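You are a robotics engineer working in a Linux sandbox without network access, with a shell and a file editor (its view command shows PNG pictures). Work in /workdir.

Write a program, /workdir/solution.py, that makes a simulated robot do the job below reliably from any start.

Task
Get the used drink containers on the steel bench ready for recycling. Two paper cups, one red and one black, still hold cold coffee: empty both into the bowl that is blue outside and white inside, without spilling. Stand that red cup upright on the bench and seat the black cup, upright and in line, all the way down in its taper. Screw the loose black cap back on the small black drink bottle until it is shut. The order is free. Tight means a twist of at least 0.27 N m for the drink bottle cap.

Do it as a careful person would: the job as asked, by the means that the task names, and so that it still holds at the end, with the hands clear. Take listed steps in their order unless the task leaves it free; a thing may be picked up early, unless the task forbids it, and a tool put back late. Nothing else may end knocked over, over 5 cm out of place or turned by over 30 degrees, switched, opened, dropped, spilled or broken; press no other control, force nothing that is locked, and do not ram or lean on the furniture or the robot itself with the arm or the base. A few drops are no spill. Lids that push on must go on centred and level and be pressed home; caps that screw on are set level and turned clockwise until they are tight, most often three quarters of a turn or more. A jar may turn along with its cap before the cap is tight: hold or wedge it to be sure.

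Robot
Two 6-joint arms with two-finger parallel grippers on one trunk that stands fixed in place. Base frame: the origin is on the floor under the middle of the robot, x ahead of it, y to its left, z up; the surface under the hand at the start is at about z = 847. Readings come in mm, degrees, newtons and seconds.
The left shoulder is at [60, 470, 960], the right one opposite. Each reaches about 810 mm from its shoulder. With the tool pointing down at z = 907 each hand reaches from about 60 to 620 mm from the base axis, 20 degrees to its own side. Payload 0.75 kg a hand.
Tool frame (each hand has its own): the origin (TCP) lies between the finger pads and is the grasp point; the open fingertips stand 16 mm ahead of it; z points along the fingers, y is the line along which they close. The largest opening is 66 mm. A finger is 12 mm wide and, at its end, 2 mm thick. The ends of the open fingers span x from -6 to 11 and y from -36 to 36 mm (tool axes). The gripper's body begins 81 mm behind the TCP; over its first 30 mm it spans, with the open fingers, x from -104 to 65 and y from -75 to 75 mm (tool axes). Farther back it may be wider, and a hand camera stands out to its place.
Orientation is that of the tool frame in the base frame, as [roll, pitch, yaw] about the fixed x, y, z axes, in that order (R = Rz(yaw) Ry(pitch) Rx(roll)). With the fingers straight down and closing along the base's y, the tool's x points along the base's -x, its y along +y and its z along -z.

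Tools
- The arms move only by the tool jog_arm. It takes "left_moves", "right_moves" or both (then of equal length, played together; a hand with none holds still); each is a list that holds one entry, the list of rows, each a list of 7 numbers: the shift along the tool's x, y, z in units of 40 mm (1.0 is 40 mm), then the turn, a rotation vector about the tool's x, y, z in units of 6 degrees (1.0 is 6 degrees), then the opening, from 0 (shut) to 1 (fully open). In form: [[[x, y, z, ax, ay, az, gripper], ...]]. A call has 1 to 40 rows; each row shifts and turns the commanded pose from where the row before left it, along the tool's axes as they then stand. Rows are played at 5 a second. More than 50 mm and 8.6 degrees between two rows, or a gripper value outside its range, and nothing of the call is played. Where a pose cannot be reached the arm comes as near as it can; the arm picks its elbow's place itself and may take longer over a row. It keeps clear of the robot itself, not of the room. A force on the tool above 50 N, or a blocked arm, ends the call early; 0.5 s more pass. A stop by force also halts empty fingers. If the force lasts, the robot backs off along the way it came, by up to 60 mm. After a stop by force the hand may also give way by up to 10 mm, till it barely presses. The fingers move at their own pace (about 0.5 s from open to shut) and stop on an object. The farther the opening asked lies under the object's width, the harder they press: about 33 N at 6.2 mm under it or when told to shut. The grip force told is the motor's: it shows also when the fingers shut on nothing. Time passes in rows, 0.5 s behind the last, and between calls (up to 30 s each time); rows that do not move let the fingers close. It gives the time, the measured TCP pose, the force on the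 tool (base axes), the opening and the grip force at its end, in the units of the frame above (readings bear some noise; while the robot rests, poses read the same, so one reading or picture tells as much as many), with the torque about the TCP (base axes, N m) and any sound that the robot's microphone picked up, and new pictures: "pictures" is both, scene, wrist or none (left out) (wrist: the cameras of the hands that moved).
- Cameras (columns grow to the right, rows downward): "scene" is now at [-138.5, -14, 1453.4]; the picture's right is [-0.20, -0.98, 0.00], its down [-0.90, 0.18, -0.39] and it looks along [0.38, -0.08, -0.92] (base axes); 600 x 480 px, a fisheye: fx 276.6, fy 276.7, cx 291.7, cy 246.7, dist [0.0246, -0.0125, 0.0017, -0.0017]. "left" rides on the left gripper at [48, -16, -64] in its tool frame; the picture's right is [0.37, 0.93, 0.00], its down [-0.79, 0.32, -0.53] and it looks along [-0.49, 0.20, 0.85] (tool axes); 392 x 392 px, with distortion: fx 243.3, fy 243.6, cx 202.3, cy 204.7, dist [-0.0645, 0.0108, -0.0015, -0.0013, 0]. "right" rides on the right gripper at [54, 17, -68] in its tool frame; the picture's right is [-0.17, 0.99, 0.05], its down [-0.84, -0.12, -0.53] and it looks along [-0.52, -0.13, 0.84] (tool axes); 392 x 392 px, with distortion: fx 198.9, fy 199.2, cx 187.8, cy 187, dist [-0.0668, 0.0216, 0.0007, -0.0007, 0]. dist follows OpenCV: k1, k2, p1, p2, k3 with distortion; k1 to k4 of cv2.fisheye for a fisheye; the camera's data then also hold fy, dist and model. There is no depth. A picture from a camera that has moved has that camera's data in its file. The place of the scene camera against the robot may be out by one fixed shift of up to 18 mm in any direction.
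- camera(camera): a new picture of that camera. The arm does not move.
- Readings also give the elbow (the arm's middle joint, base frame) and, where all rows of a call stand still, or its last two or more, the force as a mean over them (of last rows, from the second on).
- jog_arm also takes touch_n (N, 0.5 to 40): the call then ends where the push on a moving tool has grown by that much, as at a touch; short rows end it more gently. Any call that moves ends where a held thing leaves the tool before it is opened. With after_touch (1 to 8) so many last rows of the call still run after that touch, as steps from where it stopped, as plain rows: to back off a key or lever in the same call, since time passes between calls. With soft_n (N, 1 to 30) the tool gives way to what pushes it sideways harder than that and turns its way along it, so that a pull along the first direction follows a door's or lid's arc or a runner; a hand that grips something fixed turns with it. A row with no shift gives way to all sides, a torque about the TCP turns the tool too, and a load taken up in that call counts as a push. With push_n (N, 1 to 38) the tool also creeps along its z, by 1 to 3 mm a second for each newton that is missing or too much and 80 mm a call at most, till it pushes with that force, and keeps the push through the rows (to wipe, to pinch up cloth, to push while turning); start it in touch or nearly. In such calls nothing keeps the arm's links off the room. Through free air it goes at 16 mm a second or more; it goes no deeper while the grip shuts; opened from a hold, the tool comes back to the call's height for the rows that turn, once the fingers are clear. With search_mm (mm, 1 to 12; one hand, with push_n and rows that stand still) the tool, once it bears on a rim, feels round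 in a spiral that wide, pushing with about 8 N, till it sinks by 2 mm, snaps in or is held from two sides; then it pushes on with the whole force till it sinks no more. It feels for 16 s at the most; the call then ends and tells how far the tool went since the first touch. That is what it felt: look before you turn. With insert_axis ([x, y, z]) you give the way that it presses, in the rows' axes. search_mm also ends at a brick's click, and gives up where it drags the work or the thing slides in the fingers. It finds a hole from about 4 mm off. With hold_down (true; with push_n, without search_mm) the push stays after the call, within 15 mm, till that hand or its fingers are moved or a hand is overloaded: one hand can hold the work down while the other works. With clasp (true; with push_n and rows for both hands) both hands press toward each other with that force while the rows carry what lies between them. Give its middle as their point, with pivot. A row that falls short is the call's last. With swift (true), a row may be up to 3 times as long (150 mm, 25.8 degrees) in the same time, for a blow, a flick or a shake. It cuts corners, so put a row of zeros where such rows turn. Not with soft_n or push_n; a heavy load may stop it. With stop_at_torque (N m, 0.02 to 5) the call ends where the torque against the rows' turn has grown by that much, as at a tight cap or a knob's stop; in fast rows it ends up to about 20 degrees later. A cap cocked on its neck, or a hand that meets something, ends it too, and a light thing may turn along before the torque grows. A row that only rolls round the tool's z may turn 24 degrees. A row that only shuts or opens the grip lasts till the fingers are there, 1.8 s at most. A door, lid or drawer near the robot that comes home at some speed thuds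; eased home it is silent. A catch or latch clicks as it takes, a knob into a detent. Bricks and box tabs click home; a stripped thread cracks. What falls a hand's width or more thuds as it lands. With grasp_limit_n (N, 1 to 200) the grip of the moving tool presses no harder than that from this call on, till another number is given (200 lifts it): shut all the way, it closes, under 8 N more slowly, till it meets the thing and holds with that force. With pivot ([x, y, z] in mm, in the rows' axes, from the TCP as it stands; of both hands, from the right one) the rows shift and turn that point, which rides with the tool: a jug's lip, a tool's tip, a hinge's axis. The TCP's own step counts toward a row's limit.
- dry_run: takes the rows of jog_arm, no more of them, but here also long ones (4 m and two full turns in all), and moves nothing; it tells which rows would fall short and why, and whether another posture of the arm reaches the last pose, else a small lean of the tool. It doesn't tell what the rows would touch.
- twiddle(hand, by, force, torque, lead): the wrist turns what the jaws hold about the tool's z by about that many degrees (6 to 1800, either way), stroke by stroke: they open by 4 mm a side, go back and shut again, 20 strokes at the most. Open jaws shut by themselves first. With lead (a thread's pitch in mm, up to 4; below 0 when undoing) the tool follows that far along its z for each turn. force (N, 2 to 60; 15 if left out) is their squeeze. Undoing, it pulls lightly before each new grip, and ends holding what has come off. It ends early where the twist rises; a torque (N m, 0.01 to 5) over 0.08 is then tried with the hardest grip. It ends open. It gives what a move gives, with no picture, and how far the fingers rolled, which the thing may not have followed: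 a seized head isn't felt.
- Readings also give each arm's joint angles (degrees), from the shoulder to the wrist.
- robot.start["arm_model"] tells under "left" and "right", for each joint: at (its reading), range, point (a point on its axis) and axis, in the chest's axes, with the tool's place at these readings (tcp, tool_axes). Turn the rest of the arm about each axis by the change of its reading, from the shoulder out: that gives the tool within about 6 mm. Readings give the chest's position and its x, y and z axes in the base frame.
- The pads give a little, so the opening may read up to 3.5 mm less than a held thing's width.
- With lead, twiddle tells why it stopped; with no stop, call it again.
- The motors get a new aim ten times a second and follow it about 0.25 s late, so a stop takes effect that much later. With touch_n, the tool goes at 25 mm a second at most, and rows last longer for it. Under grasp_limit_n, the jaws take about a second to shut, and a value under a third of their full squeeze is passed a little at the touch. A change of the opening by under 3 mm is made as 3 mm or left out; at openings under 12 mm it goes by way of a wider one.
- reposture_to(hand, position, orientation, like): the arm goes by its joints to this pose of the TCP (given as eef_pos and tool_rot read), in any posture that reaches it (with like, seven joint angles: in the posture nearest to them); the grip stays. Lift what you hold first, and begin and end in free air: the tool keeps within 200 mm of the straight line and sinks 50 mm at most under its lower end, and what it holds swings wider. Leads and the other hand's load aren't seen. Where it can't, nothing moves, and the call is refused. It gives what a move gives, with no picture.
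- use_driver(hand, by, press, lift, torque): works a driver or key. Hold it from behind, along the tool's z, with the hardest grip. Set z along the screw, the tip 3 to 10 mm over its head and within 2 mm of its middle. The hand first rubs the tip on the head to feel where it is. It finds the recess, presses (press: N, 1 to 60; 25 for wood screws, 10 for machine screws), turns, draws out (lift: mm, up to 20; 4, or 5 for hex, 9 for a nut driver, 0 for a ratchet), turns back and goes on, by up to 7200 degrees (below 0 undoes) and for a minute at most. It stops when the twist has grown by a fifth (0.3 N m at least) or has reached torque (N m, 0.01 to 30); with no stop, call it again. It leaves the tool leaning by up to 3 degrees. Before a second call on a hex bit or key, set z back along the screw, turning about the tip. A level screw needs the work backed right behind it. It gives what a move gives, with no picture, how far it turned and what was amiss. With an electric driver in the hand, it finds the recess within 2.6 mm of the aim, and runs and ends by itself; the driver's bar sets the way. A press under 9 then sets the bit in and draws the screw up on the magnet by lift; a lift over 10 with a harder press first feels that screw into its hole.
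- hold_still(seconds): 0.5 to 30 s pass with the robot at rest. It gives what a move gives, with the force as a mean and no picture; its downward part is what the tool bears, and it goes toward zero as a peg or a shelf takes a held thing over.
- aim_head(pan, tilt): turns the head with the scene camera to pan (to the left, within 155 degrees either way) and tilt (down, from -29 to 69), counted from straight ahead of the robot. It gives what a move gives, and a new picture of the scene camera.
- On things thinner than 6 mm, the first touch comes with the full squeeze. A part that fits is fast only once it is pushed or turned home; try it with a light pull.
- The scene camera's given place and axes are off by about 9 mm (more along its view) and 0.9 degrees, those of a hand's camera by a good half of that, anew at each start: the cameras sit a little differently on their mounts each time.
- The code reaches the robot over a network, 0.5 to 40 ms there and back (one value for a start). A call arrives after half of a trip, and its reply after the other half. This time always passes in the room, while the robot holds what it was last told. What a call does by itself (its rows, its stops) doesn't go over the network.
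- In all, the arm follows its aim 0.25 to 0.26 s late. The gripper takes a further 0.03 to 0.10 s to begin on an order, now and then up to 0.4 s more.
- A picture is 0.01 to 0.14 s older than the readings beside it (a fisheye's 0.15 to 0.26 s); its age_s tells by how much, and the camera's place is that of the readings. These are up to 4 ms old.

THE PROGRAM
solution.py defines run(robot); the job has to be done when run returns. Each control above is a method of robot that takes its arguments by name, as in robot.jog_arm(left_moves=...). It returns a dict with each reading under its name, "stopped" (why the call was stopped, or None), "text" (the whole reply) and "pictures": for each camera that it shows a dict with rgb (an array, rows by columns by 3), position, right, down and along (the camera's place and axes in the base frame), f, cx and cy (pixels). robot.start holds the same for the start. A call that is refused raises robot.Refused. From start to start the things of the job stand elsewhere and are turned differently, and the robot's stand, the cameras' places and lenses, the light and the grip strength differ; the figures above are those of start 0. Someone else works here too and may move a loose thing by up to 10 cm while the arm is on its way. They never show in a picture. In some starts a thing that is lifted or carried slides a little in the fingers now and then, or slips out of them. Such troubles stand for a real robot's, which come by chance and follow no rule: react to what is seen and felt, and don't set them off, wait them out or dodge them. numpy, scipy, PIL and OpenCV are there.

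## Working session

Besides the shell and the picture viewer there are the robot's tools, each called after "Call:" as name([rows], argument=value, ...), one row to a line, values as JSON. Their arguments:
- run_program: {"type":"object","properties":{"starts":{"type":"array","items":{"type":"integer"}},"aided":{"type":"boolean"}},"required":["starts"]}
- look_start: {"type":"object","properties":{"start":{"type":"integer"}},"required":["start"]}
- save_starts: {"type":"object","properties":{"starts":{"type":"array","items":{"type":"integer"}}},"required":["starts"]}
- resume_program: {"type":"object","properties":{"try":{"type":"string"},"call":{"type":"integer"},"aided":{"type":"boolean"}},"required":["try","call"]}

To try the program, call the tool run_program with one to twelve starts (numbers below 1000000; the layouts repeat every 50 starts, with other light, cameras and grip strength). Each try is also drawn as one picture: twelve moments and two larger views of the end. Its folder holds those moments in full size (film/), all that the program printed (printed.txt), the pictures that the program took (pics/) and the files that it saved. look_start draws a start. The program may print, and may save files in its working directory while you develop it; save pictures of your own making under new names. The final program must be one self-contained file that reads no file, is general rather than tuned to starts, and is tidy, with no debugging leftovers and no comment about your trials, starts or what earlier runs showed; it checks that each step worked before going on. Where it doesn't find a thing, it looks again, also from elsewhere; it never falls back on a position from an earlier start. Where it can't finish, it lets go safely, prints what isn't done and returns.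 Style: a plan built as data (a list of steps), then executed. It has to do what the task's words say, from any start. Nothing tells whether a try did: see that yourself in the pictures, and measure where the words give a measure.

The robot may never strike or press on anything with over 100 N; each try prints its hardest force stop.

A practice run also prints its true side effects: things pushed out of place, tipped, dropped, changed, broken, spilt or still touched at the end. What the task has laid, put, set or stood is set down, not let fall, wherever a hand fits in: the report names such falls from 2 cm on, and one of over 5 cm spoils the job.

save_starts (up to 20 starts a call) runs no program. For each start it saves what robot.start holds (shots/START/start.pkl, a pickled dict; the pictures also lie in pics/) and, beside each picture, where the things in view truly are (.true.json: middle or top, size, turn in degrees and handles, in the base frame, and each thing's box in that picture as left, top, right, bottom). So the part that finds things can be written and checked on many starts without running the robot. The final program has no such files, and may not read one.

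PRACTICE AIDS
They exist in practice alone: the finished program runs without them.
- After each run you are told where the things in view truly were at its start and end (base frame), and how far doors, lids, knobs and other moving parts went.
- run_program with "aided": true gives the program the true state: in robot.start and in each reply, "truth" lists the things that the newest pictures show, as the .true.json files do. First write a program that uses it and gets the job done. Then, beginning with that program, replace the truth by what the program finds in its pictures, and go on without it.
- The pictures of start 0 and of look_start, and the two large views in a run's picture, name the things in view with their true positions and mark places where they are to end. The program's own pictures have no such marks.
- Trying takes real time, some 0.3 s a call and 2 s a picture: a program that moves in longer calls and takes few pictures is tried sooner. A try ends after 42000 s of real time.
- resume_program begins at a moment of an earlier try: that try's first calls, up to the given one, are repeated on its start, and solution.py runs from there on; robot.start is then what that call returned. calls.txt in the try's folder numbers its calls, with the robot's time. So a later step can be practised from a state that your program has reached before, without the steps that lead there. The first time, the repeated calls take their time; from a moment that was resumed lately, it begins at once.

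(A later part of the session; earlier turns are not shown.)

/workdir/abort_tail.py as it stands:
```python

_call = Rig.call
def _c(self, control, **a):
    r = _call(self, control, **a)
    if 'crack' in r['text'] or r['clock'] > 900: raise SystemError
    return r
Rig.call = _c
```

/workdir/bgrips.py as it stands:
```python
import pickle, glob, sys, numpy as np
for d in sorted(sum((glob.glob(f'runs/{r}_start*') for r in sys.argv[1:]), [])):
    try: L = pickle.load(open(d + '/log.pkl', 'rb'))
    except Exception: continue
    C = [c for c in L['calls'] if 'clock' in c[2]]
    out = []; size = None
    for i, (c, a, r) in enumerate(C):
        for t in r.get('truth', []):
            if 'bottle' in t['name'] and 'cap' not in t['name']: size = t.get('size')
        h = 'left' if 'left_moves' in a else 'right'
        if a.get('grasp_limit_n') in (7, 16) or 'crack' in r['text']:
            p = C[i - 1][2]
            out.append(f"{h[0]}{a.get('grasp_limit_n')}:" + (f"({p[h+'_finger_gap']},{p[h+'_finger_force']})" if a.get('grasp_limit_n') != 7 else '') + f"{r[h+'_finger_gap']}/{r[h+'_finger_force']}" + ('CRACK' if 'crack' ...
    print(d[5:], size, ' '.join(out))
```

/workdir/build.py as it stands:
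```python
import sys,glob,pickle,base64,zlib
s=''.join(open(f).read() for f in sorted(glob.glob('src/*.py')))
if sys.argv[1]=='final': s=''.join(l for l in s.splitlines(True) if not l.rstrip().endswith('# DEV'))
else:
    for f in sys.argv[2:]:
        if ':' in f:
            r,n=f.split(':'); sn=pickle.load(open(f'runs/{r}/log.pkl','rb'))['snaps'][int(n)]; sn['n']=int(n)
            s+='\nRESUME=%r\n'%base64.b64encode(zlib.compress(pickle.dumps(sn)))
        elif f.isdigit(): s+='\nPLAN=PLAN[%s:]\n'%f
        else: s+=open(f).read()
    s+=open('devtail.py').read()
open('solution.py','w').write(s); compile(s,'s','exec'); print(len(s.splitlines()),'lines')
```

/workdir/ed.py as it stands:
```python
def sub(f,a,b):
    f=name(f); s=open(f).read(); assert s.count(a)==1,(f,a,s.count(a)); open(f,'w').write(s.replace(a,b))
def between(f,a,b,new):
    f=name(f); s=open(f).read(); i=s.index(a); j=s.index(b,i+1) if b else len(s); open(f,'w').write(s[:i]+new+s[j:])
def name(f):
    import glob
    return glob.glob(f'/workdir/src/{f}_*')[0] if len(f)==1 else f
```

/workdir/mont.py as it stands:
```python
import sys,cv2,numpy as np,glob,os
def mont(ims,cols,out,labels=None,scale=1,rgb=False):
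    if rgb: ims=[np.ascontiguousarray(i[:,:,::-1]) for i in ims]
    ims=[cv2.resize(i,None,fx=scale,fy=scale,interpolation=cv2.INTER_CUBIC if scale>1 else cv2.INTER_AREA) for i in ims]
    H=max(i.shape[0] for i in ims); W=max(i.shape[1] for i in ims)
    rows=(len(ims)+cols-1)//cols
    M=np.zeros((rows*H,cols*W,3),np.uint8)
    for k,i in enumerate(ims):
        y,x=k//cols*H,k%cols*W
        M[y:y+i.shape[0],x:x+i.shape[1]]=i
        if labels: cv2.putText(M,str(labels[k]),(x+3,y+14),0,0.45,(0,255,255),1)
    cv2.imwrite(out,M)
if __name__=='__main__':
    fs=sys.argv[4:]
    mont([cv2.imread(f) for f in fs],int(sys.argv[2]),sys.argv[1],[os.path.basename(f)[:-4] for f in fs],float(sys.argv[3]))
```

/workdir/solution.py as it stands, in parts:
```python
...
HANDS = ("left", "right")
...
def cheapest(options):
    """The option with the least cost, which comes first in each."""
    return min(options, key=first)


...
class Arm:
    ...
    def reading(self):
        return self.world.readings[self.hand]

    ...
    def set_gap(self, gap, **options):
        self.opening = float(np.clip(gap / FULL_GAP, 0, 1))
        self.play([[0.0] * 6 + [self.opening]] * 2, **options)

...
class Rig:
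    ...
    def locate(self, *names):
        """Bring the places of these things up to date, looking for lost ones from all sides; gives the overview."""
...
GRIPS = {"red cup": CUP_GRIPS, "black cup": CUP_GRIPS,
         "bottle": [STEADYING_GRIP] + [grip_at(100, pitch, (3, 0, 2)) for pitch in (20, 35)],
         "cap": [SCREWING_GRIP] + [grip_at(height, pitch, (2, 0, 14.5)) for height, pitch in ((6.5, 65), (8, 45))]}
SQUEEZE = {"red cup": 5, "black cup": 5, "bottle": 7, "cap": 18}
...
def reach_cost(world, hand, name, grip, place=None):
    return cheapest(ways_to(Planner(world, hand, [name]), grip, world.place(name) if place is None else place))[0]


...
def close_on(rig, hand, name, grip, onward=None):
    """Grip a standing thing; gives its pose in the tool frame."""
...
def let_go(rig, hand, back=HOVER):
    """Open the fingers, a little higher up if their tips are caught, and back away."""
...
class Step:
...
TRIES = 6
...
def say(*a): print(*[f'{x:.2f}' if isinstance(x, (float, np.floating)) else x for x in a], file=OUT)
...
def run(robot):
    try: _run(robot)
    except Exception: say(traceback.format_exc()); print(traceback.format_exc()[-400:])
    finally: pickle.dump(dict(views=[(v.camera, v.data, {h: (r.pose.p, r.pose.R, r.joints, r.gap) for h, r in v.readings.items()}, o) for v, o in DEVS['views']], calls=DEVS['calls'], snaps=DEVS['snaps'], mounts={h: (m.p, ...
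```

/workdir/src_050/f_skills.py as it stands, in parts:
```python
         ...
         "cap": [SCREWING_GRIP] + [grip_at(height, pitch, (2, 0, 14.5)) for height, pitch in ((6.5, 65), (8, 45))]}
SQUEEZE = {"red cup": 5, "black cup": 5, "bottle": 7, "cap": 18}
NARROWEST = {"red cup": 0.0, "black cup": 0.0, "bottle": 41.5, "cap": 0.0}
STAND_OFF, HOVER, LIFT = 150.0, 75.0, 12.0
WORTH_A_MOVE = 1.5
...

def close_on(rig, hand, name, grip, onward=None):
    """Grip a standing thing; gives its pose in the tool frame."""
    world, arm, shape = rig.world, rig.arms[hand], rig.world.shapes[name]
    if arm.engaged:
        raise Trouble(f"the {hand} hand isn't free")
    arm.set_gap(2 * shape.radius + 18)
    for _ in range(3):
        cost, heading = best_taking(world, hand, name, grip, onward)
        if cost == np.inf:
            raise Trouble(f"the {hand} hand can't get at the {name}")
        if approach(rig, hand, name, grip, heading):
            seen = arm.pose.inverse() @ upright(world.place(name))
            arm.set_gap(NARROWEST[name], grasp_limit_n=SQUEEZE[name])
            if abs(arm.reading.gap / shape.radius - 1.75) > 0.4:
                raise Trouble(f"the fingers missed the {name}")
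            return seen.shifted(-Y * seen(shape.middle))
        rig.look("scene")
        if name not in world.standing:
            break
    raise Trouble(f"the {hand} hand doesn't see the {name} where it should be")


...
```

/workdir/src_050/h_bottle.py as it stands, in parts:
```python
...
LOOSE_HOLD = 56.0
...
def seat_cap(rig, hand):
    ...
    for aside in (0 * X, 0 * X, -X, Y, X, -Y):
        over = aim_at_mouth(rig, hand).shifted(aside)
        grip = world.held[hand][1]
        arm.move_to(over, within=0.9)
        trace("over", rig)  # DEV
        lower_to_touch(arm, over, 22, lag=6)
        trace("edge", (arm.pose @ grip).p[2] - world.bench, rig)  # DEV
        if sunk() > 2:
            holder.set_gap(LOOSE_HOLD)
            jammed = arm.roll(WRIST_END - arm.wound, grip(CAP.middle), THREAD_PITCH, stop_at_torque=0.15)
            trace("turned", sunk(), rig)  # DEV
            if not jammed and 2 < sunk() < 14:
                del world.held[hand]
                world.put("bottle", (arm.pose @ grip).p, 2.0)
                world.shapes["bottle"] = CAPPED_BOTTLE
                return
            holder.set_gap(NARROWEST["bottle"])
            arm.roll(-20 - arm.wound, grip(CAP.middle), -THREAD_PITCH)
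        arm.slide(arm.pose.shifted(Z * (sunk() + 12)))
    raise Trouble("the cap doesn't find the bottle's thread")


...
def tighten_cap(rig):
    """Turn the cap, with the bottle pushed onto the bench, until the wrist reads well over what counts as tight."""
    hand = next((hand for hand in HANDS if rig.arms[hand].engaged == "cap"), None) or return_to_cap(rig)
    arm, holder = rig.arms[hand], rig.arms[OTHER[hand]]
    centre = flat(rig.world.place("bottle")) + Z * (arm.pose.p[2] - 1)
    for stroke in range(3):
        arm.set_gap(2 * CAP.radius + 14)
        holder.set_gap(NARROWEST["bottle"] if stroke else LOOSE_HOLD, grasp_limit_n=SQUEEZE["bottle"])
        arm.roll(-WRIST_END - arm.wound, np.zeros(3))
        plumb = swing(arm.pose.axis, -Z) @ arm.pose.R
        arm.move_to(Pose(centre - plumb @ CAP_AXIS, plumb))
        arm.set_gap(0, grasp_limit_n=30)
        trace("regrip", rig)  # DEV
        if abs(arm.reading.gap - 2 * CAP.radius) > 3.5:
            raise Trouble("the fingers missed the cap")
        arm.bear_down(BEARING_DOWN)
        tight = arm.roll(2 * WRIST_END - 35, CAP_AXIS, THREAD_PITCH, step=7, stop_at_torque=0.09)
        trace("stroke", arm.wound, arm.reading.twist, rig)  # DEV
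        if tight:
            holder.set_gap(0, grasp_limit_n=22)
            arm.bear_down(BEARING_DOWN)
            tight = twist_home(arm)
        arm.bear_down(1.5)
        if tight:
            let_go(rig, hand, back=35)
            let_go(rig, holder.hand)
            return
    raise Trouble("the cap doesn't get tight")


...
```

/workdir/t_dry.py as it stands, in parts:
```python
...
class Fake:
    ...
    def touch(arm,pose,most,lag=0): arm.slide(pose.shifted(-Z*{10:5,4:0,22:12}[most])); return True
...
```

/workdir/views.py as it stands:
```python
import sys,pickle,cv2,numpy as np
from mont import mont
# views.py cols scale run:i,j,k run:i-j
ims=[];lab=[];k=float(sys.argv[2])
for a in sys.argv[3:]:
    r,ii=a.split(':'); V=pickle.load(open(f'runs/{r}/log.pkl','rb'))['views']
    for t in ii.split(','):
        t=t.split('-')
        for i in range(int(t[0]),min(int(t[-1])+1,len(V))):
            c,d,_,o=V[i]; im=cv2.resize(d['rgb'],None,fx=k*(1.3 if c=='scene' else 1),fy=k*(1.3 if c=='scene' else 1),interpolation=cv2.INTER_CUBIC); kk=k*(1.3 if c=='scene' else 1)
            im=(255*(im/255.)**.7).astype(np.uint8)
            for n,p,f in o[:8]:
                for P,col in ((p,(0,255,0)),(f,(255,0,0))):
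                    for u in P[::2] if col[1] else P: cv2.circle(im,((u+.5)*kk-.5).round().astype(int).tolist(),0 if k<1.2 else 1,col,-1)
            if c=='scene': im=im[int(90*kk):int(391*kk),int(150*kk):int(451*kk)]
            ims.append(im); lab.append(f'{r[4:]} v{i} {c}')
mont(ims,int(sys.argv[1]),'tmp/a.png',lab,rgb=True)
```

```bash
cd /workdir && grep -m1 crack runs/050_start110/out.txt | cut -c60-400; grep -E "sight v6[3-7] left (bottle|red)|settle left|mount" runs/050_start110/out.txt | tail -32 | sed 's/  */ /g' | cut -c1-110; python3 views.py 3 1.3 050_start110:63,64,66,67,65; ls runs/050_start110/film
```

```text
0.8 -1.8 -0.2] gap 41.80 0.70 stopped in row 2 (left hand): the held thing left the tool; the commanded pose is now the measured one TEXT heard: crack | stopped in row 2 (left hand): the held thing left the tool; the commanded pose is now the measured one
 mount left 1.00 [-1.1 -0.2 -7.9]
 mount right 0.99 [-1.4 1.3 6.2]
 sight v63 left bottle ag 0.83 seen 0.94 chi 7 [-3.4 2.3 2.4 -5.9 -1.9 0.8] 
 sight v63 left red cup ag 0.76 seen 1.00 chi 1 [-0.9 1.5 -5.7 -0.2 -0.6 1.0] 
 sight v64 left bottle ag 0.70 seen 0.82 chi 2 [ 0.9 -3.5 2.2 -0.4 -0.4 0.6] 
 sight v64 left red cup ag 0.54 seen 1.00 chi 4 [-2.7 5.3 -2.8 -3.7 -1.5 1.0] MISS
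 sight v64 left red cup ag 0.79 seen 1.00 chi 2 [-0.4 3.5 -3.0 2.3 0.7 -0.3] 
 sight v64 left red cup ag 0.72 seen 0.49 chi 127 [ 1.0 -17.7 -18.0 0.6 -0.5 1.2] MISS
 sight v64 left red cup ag 0.71 seen 0.88 chi 110 [ 7.0 -22.4 -8.3 0.9 -0.5 1.3] MISS
 settle left [ 0.3 0.7 -3.1] 0.47 [0.0 0.0 0.0 0.0 0.0 0.0]
 settle left [ 0.7 -0.4 -2.7] 0.77 [ 0.1 -0.1 0.0 0.3 0.0 0.0]
 settle left [ 0.3 -0.7 -1.7] 0.74 [ 0.1 -0.2 0.0 0.3 0.2 0.0]
 settle left [-0.6 -1.2 1.1] 0.73 [ 0.1 -0.3 0.0 0.3 0.4 0.0]
 settle left [-0.7 -1.1 1.5] 0.68 [ 0.1 -0.4 0.1 0.3 0.4 -0.2]
 settle left [-1.4 0.1 0.4] 0.31 [ 0.0 -0.5 0.1 -0.0 0.3 0.0]
 settle left [-1.5 0.3 1.2] 0.36 [ 0.0 -0.5 -0.0 -0.0 0.3 0.0]
 settle left [-0.0 -0.2 3.0] 0.39 [ 0.0 -0.4 -0.1 0.1 0.3 0.0]
 sight v66 left bottle ag 0.73 seen 0.74 chi 3 [ 1.4 -4.7 -4.5 0.4 -0.2 0.6] 
 sight v66 left red cup ag 0.79 seen 0.66 chi 15 [-4.8 8.9 0.7 -1.1 -0.2 -0.2] 
 settle left [0.7 0.3 1.7] 0.11 [ 0.0 -0.2 -0.1 0.1 0.3 0.0]
 settle left [-0.7 -0.6 0.0] 0.34 [ 0.1 -0.1 -0.1 0.1 0.3 0.0]
 sight v67 left bottle ag 0.71 seen 0.64 chi 7 [-1.0 5.9 -2.4 0.9 0.1 0.2] 
 settle left [-0.1 -1.1 -2.5] 0.30 [ 0.1 -0.1 -0.1 0.1 0.3 0.0]
 settle left [-0.9 0.6 -0.4] 0.11 [ 0.1 -0.5 0.2 0.1 0.3 0.0]
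00_0s.png
01_23s.png
02_49s.png
03_75s.png
04_103s.png
05_118s.png
06_135s.png
07_168s.png
08_208s.png
09_252s.png
10_287s.png
11_330s.png
```

View /workdir/tmp/a.png

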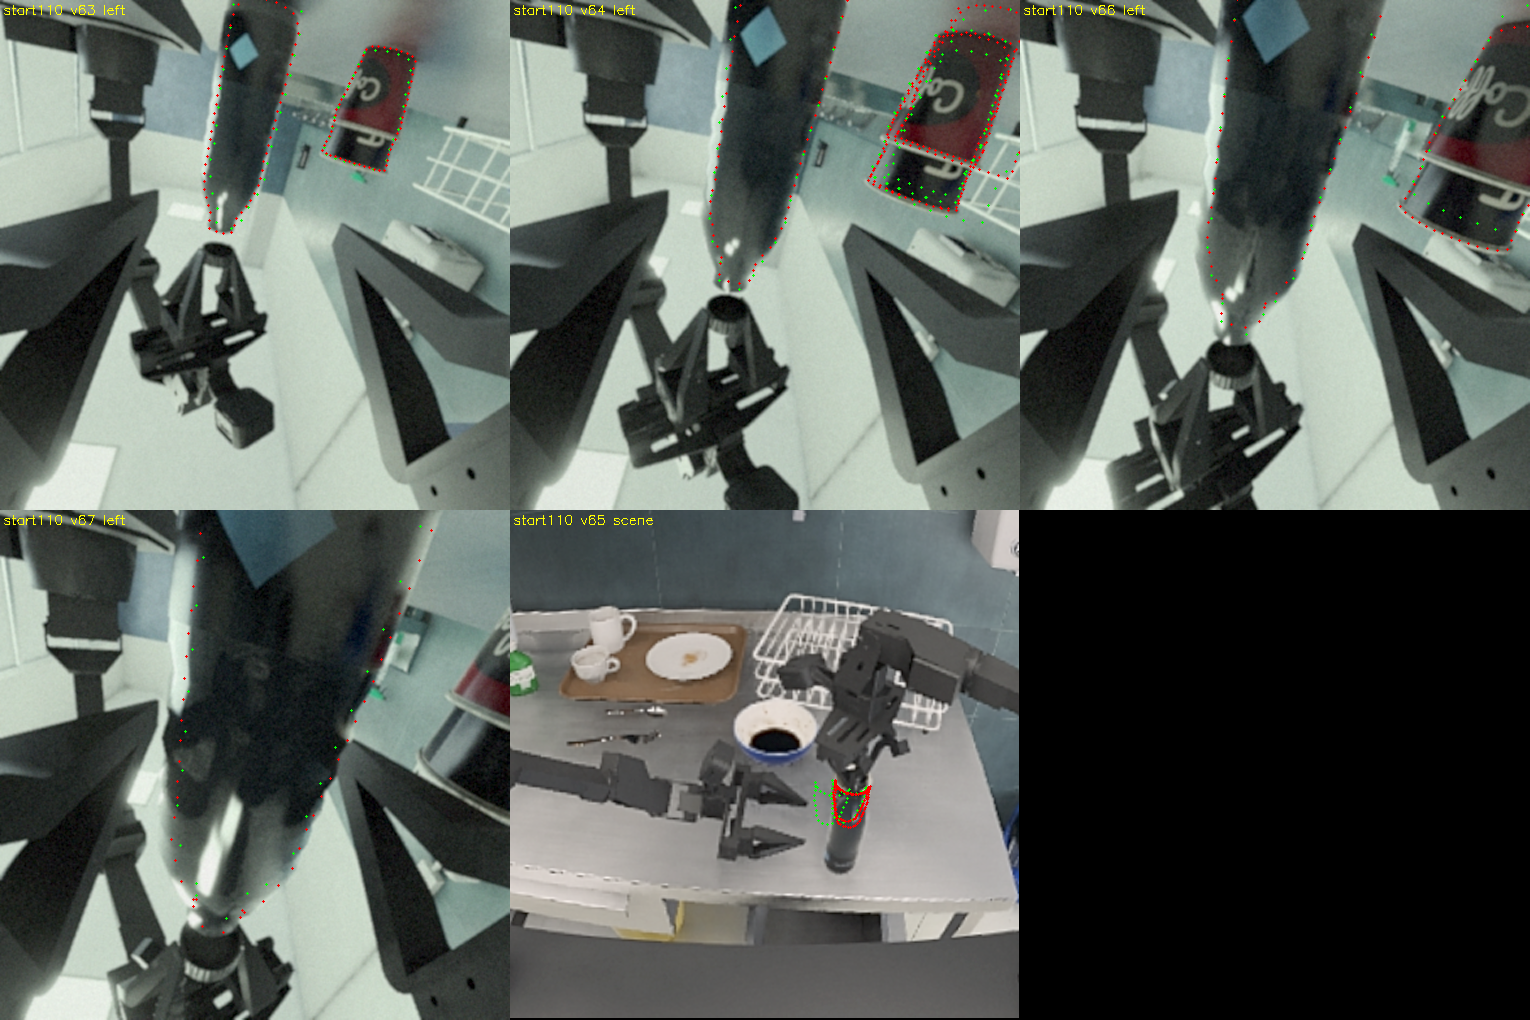

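```bash
cd /workdir && python3 bgrips.py 043 045 046 048 050 | sed 's/_start/:/; s/\[[^]]*\]//; s/None//; s/\([lr]\)7:/\1/g' | awk '{printf "%s | ", $0; if (NR%2==0) print ""}'
```

```text
043:108  r45.0/5.9 r46.1/3.9 r56.2/0.0 r45.4/4.8 r44.3/7.8 | 043:112  r48.0/6.2 l46.8/4.8 l55.8/0.1 | 
043:114  r44.6/4.6 l46.2/6.0 l56.0/0.1 r44.3/5.0 | 043:116  r44.5/4.3 l45.8/4.9 l55.5/0.1 l45.6/4.7 r43.3/6.4 | 
043:120  r46.0/4.6 l44.1/4.9 l56.2/0.0 r44.1/4.2 | 043:127  r44.5/5.4 l45.8/5.1 l55.9/0.0 l46.4/5.0 | 
043:128  r47.9/5.5 l48.4/4.8 l56.2/0.0 r46.4/6.3 | 043:129  r45.9/7.1 l46.2/4.6 l56.1/0.1 r47.1/6.4 | 
043:130  r45.1/3.7 l46.4/4.9 l56.3/0.0 l46.3/7.4 r43.3/5.4 | 043:159  r46.8/4.5 r45.6/5.2 r55.6/0.0 r47.2/6.6 | 
043:84  r48.1/5.0 l47.3/4.2 l56.4/0.1 r48.4/4.1 | 043:85  r44.9/5.6 l45.3/5.3 l56.1/0.1 r44.6/5.7 | 
045:104  r47.8/6.5 l48.0/7.1 l56.0/0.1 r49.0/4.7 | 045:107  r46.2/7.2 | 
045:109  r47.3/7.2 r46.8/7.4 r55.7/0.0 r48.4/4.8 | 045:113  r48.0/6.5 l45.2/7.0 l55.6/0.0 l43.6/6.0 r46.0/4.3 | 
045:114  r44.2/9.6 l45.4/5.3 l56.3/0.1 l45.1/6.0 r44.0/5.0 | 045:121  r46.8/5.6 l47.0/6.7 l55.9/0.1 r46.3/6.7 | 
045:124  r48.2/7.2 l47.2/5.9 l56.5/0.2 r47.9/4.5 | 045:126  r45.8/5.3 l44.9/4.8 l55.7/0.1 | 
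045:136  r45.3/5.8 l45.3/6.6 l56.1/0.1 r44.6/6.1 | 045:137  r47.7/5.5 l45.1/7.2 l56.1/0.1 r47.1/6.5 | 
045:158  r45.8/7.5 r48.1/5.2 r56.0/0.1 l46.1/4.3 | 045:164  r47.3/6.6 l49.0/6.9 l56.0/0.0 r49.0/7.2 | 
046:100  r45.4/3.7 l43.7/9.0 l55.7/0.0 r45.3/7.1 | 046:102  r46.5/4.8 l46.9/5.1 l56.0/0.1 l48.6/4.3 | 
046:107  r46.2/5.3 l44.5/5.1 l56.3/0.1 l45.4/6.9 r44.8/4.6 | 046:111  l45.7/5.8 r45.2/4.3 r56.2/0.0 l47.0/6.8 | 
046:113  r48.4/4.6 l46.8/4.7 l55.6/0.1 l46.0/5.6 r47.2/5.7 | 046:115  r46.7/6.4 l46.9/6.4 l55.8/0.0 r47.0/4.7 | 
046:117  r46.4/10.0 l44.8/5.6 l55.9/0.1 r46.4/5.4 | 046:120  r46.0/5.3 l44.5/3.7 l56.6/0.0 r44.1/6.8 | 
046:121  r46.8/5.7 l47.3/5.6 l56.2/0.0 l47.5/4.3 r46.8/5.7 | 046:132  r46.0/4.1 l46.7/6.6 l55.9/0.0 r47.6/6.5 | 
046:157  r47.7/6.0 l46.6/4.1 l55.6/0.1 r46.2/4.6 | 046:207  r47.7/5.3 l45.1/6.5 l56.2/0.1 r45.9/6.1 | 
048:101  r47.5/6.4 l45.8/6.4 l55.6/0.1 l45.2/5.3 r46.9/6.9 | 048:103  r48.0/5.3 l46.0/5.1 l56.2/0.0 | 
048:106  r46.6/4.5 l46.6/4.8 l55.6/0.0 | 048:110  r44.4/3.9 l42.8/3.6 l41.2/0.8 l56.2/0.0 r44.4/7.1 | 
048:118  r45.1/4.5 l44.8/4.0 l55.7/0.1 l43.8/6.9 r44.2/4.7 | 048:119  r47.1/5.8 l46.6/5.0 l55.8/0.0 r48.5/6.4 | 
048:122  r45.4/6.4 l45.6/6.4 l55.9/0.1 r47.5/7.5 | 048:123  r45.5/5.6 l47.5/4.6 l55.4/0.0 r44.9/7.0 | 
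048:125  r46.1/7.0 l45.4/5.8 l56.4/0.1 | 048:131  r47.3/5.6 l46.5/5.8 l56.3/0.1 r47.9/6.0 | 
048:138  r45.3/7.1 l47.3/4.7 l56.3/0.0 r46.6/5.4 | 048:139  r47.1/4.0 l47.1/4.4 l56.2/0.0 r46.7/5.4 | 
050:110  r44.4/7.0 l41.8/0.7CRACK | 050:183  r45.9/6.2 l46.5/4.7 l55.8/0.0 r47.5/6.4 | 
050:185  r46.6/4.5 l46.8/4.3 l55.9/0.1 r47.0/4.4 | 050:201  r47.4/4.6 l45.8/5.6 l55.9/0.1 r46.2/5.9 | 
050:202  r44.8/4.8 l45.6/6.9 l56.4/0.0 | 050:210  r48.5/6.5 l45.9/6.3 l55.9/0.0 r46.2/6.1 | 
050:211  l46.7/5.3 r46.4/5.3 r56.2/0.1 l47.5/5.9 | 050:213  r47.9/5.9 l45.8/6.7 l55.7/0.1 r48.1/5.0 | 
050:218  r47.4/5.4 l47.4/4.1 l55.9/0.1 l47.0/6.0 r48.1/4.9 | 050:222  r44.7/5.1 l45.2/6.1 l56.1/0.1 r46.8/4.1 | 
050:227  r45.4/6.9 l45.9/6.7 l56.0/0.0 l46.5/5.3 | 050:238  r46.5/4.8 l47.9/4.4 l56.1/0.1 l47.9/6.5 r47.9/6.3 | 
```

```bash
cd /workdir && cat > exp_soft.py <<'EOF'

def _probe(rig):
    w = rig.world; rig.locate("bottle"); SQUEEZE["bottle"] = 3
    _, hand, grip = cheapest((reach_cost(w, h, "bottle", g) + 2 * i, h, g) for h in HANDS for i, g in enumerate(GRIPS["bottle"]))
    close_on(rig, hand, "bottle", grip); a = rig.arms[hand]
    for limit in (3, 4, 5, 7, 9):
        for i in range(12):
            a.set_gap(66 - i % 4 * 1.3); a.set_gap(41.5, grasp_limit_n=limit); say('PROBE', limit, a.reading.gap, a.reading.squeeze)
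    let_go(rig, hand)
PLAN = [PLAN[0], Step("probe", _probe)]; TRIES = 1
EOF
python3 build.py dev exp_soft.py abort_tail.py; sed -i 's/print(traceback.format_exc()\[-400:\])/print(traceback.format_exc()[-60:])/' solution.py
```

```text
2050 lines
```

Call:
run_program(starts=[110,35,77,120,114,100,118], aided=true)

```text
start 110: the program ran to its end; ended at 69 s after 47 calls; force stops 0; side effects: litter bottle broken; litter bottle is still touched; picture: runs/051_start110/film.png
truly, at the start (base frame, mm): used paper cup middle [308.0, -139.0, 872.0], turned -11.0 degrees; used bowl middle [556.0, -20.0, 876.0], turned -110.0 degrees; steel bench top top [658.0, 370.0, 842.0], turned -94.0 degrees; used paper cup middle [415.0, -19.0, 872.0], turned -2.0 degrees; empty drink bottle middle [588.0, -178.0, 923.0], turned -98.0 degrees; drink bottle cap middle [383.0, -207.0, 848.0], turned -60.0 degrees
truly, at the end (base frame, mm): used paper cup middle [308.0, -139.0, 872.0], turned -11.0 degrees; used bowl middle [556.0, -20.0, 876.0], turned -110.0 degrees; steel bench top top [658.0, 370.0, 842.0], turned -94.0 degrees; used paper cup middle [415.0, -19.0, 872.0], turned -2.0 degrees; empty drink bottle middle [588.0, -179.0, 924.0], turned -95.0 degrees; drink bottle cap middle [383.0, -207.0, 848.0], turned -60.0 degrees; dish rack middle [792.0, -204.0, 901.0], turned -107.0 degrees; used teaspoon middle [670.0, 270.0, 850.0], turned -97.0 degrees
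                              ^^^^^^^^^^^^^^^^^
SystemError

start 35: the program ran to its end; ended at 277 s after 163 calls; force stops 0; side effects: none; picture: runs/051_start35/film.png
truly, at the start (base frame, mm): used paper cup middle [284.0, 48.0, 877.0], turned -81.0 degrees; used bowl middle [442.0, -62.0, 882.0], turned -67.0 degrees; steel bench top top [620.0, 395.0, 848.0], turned -92.0 degrees; used paper cup middle [376.0, 280.0, 877.0], turned 179.0 degrees; empty drink bottle middle [568.0, -153.0, 929.0], turned -87.0 degrees; drink bottle cap middle [356.0, -178.0, 854.0], turned -127.0 degrees; used fork middle [520.0, 327.0, 859.0], turned -115.0 degrees
truly, at the end (base frame, mm): used paper cup middle [284.0, 48.0, 877.0], turned -81.0 degrees; used bowl middle [442.0, -62.0, 882.0], turned -67.0 degrees; steel bench top top [620.0, 395.0, 848.0], turned -92.0 degrees; used paper cup middle [376.0, 280.0, 877.0], turned 179.0 degrees; empty drink bottle middle [570.0, -148.0, 929.0], turned -93.0 degrees; used fork middle [520.0, 327.0, 859.0], turned -115.0 degrees; drink bottle cap middle [356.0, -178.0, 854.0], turned -127.0 degrees
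truly, parts that move: steel bench drawer slides from 0 (shut) to 605 (open) mm: 0 at the start, 0 to 0 on the way, 0 at the end; dryer start button slides from 0 (shut) to 4 (open) mm: -0 at the start, -0 to -0 on the way, -0 at the end
All steps are done.

start 77: the program ran to its end; ended at 275 s after 163 calls; force stops 0; side effects: none; picture: runs/051_start77/film.png
truly, at the start (base frame, mm): used paper cup middle [321.0, 31.0, 875.0], turned -158.0 degrees; used bowl middle [476.0, 28.0, 880.0], turned -7.0 degrees; steel bench top top [635.0, 426.0, 846.0], turned -90.0 degrees; used paper cup middle [340.0, 132.0, 875.0], turned -178.0 degrees; empty drink bottle middle [452.0, -119.0, 927.0], turned 166.0 degrees; drink bottle cap middle [385.0, -168.0, 852.0], turned -129.0 degrees; used fork middle [461.0, 321.0, 857.0], turned -123.0 degrees; used teaspoon middle [548.0, 274.0, 853.0], turned -111.0 degrees
truly, at the end (base frame, mm): used paper cup middle [321.0, 31.0, 875.0], turned -158.0 degrees; used bowl middle [476.0, 28.0, 880.0], turned -7.0 degrees; steel bench top top [635.0, 426.0, 846.0], turned -90.0 degrees; used paper cup middle [340.0, 132.0, 875.0], turned -178.0 degrees; empty drink bottle middle [454.0, -119.0, 927.0], turned 162.0 degrees; used fork middle [461.0, 321.0, 857.0], turned -123.0 degrees; drink bottle cap middle [385.0, -168.0, 852.0], turned -129.0 degrees; used teaspoon middle [548.0, 274.0, 853.0], turned -111.0 degrees
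All steps are done.

start 120: the program ran to its end; ended at 259 s after 162 calls; force stops 0; side effects: none; picture: runs/051_start120/film.png
truly, at the start (base frame, mm): used paper cup middle [352.0, -44.0, 885.0], turned -103.0 degrees; used bowl middle [517.0, 66.0, 890.0], turned 86.0 degrees; steel bench top top [627.0, 389.0, 856.0], turned -88.0 degrees; used paper cup middle [290.0, 156.0, 885.0], turned -92.0 degrees; empty drink bottle middle [504.0, -285.0, 937.0], turned 17.0 degrees; drink bottle cap middle [396.0, -214.0, 862.0], turned -147.0 degrees; used fork middle [456.0, 300.0, 867.0], turned -51.0 degrees
truly, at the end (base frame, mm): used paper cup middle [352.0, -44.0, 885.0], turned -103.0 degrees; used bowl middle [517.0, 66.0, 890.0], turned 86.0 degrees; steel bench top top [627.0, 389.0, 856.0], turned -88.0 degrees; used paper cup middle [290.0, 156.0, 885.0], turned -92.0 degrees; empty drink bottle middle [505.0, -286.0, 937.0], turned 18.0 degrees; used fork middle [456.0, 300.0, 867.0], turned -51.0 degrees; drink bottle cap middle [396.0, -214.0, 862.0], turned -147.0 degrees
truly, parts that move: steel bench drawer slides from 0 (shut) to 605 (open) mm: 0 at the start, 0 to 0 on the way, 0 at the end
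All steps are done.

start 114: the program ran to its end; ended at 268 s after 161 calls; force stops 0; side effects: none; picture: runs/051_start114/film.png
truly, at the start (base frame, mm): used paper cup middle [450.0, -87.0, 880.0], turned 111.0 degrees; used bowl middle [611.0, -13.0, 885.0], turned -10.0 degrees; steel bench top top [744.0, 341.0, 851.0], turned -97.0 degrees; used paper cup middle [415.0, 154.0, 880.0], turned -51.0 degrees; empty drink bottle middle [523.0, -200.0, 932.0], turned -61.0 degrees; drink bottle cap middle [446.0, -212.0, 857.0], turned -43.0 degrees
truly, at the end (base frame, mm): used paper cup middle [450.0, -87.0, 880.0], turned 111.0 degrees; used bowl middle [611.0, -13.0, 885.0], turned -10.0 degrees; steel bench top top [744.0, 341.0, 851.0], turned -97.0 degrees; used paper cup middle [415.0, 154.0, 880.0], turned -51.0 degrees; empty drink bottle middle [526.0, -195.0, 932.0], turned -51.0 degrees; drink bottle cap middle [446.0, -212.0, 857.0], turned -43.0 degrees
All steps are done.

start 100: the program ran to its end; ended at 280 s after 158 calls; force stops 0; side effects: none; picture: runs/051_start100/film.png
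truly, at the start (base frame, mm): used paper cup middle [308.0, -20.0, 877.0], turned 144.0 degrees; used bowl middle [492.0, 151.0, 881.0], turned 179.0 degrees; steel bench top top [619.0, 475.0, 847.0], turned -89.0 degrees; used paper cup middle [339.0, 201.0, 877.0], turned -5.0 degrees; empty drink bottle middle [569.0, -38.0, 928.0], turned -125.0 degrees; drink bottle cap middle [399.0, -126.0, 853.0], turned -89.0 degrees
truly, at the end (base frame, mm): used paper cup middle [308.0, -20.0, 877.0], turned 144.0 degrees; used bowl middle [492.0, 151.0, 881.0], turned 179.0 degrees; steel bench top top [619.0, 475.0, 847.0], turned -89.0 degrees; used paper cup middle [339.0, 201.0, 877.0], turned -5.0 degrees; empty drink bottle middle [577.0, -43.0, 928.0], turned -124.0 degrees; used fork middle [538.0, 404.0, 858.0], turned -83.0 degrees
All steps are done.

start 118: the program ran to its end; ended at 279 s after 161 calls; force stops 0; side effects: none; picture: runs/051_start118/film.png
truly, at the start (base frame, mm): used paper cup middle [327.0, 75.0, 877.0], turned -76.0 degrees; used bowl middle [560.0, 55.0, 882.0], turned -176.0 degrees; steel bench top top [642.0, 428.0, 848.0], turned -88.0 degrees; used paper cup middle [323.0, 185.0, 877.0], turned 168.0 degrees; empty drink bottle middle [479.0, -195.0, 929.0], turned 18.0 degrees; drink bottle cap middle [415.0, -181.0, 854.0], turned -64.0 degrees
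truly, at the end (base frame, mm): used paper cup middle [327.0, 75.0, 877.0], turned -76.0 degrees; used bowl middle [560.0, 55.0, 882.0], turned -176.0 degrees; steel bench top top [642.0, 428.0, 848.0], turned -88.0 degrees; used paper cup middle [323.0, 185.0, 877.0], turned 168.0 degrees; empty drink bottle middle [479.0, -191.0, 929.0], turned 11.0 degrees; used fork middle [538.0, 332.0, 859.0], turned -82.0 degrees; drink bottle cap middle [415.0, -181.0, 854.0], turned -64.0 degrees
All steps are done.
```

```bash
cd /workdir && grep -E "grasp_limit" runs/051_start110/out.txt | sed 's/  */ /g' | cut -c1-170; python3 - <<'EOF'
import glob,numpy as np
for r in sorted(glob.glob('runs/051_*')):
    P=np.array([l.split()[1:] for l in open(r+'/out.txt') if l.startswith('PROBE')],float)
    print(r[14:],' | '.join(f"{k:.0f}: {P[P[:,0]==k,1].min():.1f}-{P[P[:,0]==k,1].max():.1f} F {P[P[:,0]==k,2].min():.1f}/{P[P[:,0]==k,2].mean():.1f}/{P[P[:,0]==k,2].max():.1f}" for k in np.unique(P[:,0])))
EOF
```

```text
 c41 t57 w58/7 r 2r {'grasp_limit_n': 3} z935.5 F [-2.6 -1.8 3.8] gap 44.20 3.40 
 c43 t61 w62/7 r 2r {'grasp_limit_n': 3} z935.9 F [ 0.0 0.4 -0.1] gap 46.20 1.80 
 c45 t64 w66/7 r 2r {'grasp_limit_n': 3} z935.5 F [1.1 0.1 0.1] gap 41.80 7.70 
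 c47 t69 w72/7 r 2r {'grasp_limit_n': 3} z935.7 F [-0.3 0.1 0.0] gap 42.00 1.20 stopped in row 2 (right hand): the held thing left the tool; the commanded pose is now the
 a.set_gap(66 - i % 4 * 1.3); a.set_gap(41.5, grasp_limit_n=limit); say('PROBE', limit, a.reading.gap, a.reading.squeeze)
100 3: 43.5-46.2 F 0.2/3.0/8.9 | 4: 43.8-46.4 F 0.0/2.7/9.1 | 5: 45.0-46.1 F 3.3/3.7/4.5 | 7: 45.1-46.6 F 4.0/5.1/7.9 | 9: 45.0-45.8 F 5.2/6.7/8.7
110 3: 41.8-46.2 F 1.8/4.8/7.7
114 3: 43.0-45.8 F 0.7/5.0/12.5 | 4: 43.0-45.6 F 0.8/4.1/10.6 | 5: 44.6-45.6 F 2.4/3.8/4.4 | 7: 44.8-45.6 F 3.8/5.0/5.5 | 9: 45.4-46.9 F 5.6/6.7/8.5
118 3: 42.2-45.1 F 0.2/4.7/11.3 | 4: 42.2-44.8 F 0.5/3.8/11.8 | 5: 43.8-45.8 F 2.7/3.5/4.4 | 7: 42.9-45.1 F 4.4/6.0/11.8 | 9: 42.6-44.8 F 4.9/6.9/9.6
120 3: 45.2-48.0 F 1.4/3.6/9.1 | 4: 45.6-47.6 F 1.2/2.9/3.8 | 5: 46.0-47.6 F 2.7/3.7/5.6 | 7: 46.0-47.2 F 4.1/5.0/5.9 | 9: 46.0-46.4 F 4.9/6.6/7.9
35 3: 43.2-46.0 F 0.0/3.3/9.4 | 4: 43.0-46.0 F 0.5/5.8/11.3 | 5: 44.2-46.0 F 3.0/3.8/5.6 | 7: 43.7-45.5 F 4.0/4.9/6.1 | 9: 43.7-45.3 F 5.2/6.9/8.7
77 3: 43.2-46.2 F 0.9/2.8/10.0 | 4: 43.5-46.2 F 2.2/5.1/10.4 | 5: 44.8-45.8 F 2.8/3.6/4.3 | 7: 44.0-45.0 F 4.3/5.8/10.0 | 9: 43.8-45.0 F 5.7/7.4/9.0
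```

```bash
cd /workdir && cat > /tmp/e.py <<'EOF'
import sys; sys.path.insert(0,'/workdir')
from ed import *
sub('f','''"bottle": 7, "cap": 18}
NARROWEST = {"red cup": 0.0, "black cup": 0.0, "bottle": 41.5, "cap": 0.0}
''','''"bottle": 5, "cap": 18}
CLOSING_GAPS = {"red cup": [0], "black cup": [0], "bottle": [44.6, 41.5], "cap": [0]}
''')
sub('f','''def close_on(rig''','''def squeeze(arm, name):
    """Close the fingers on a thing; on the brittle bottle in stages, which bound the first touch."""
    for gap in CLOSING_GAPS[name]:
        arm.set_gap(gap, grasp_limit_n=SQUEEZE[name])
        if arm.reading.squeeze > 2.2:
            break


def close_on(rig''')
sub('f','''            arm.set_gap(NARROWEST[name], grasp_limit_n=SQUEEZE[name])
''','''            squeeze(arm, name)
''')
sub('h','''            holder.set_gap(NARROWEST["bottle"])
''','''            squeeze(holder, "bottle")
''')
sub('h','''        holder.set_gap(NARROWEST["bottle"] if stroke else LOOSE_HOLD, grasp_limit_n=SQUEEZE["bottle"])
''','''        holder.set_gap(LOOSE_HOLD)
        if stroke:
            squeeze(holder, "bottle")
''')
EOF
python3 /tmp/e.py; grep -n NARROWEST src/* t_dry.py; cat exp_tail.py; timeout 300 python3 t_dry.py 7 | tail -3; python3 build.py dev exp_tail.py abort_tail.py
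```

```text
PLAN = [PLAN[0], PLAN[7], PLAN[8]]
7 36s 1272r pour l2.7/43 put0.4 pour l2.6/43 bot>r(350,-75) 4.4 bot>r(575,-150) 2.0 
2052 lines
```

```bash
cd /workdir && echo '
PLAN = [PLAN[0], PLAN[7], PLAN[8], PLAN[9]]' > exp_tail.py && python3 build.py dev exp_tail.py abort_tail.py
```

```text
2052 lines
```

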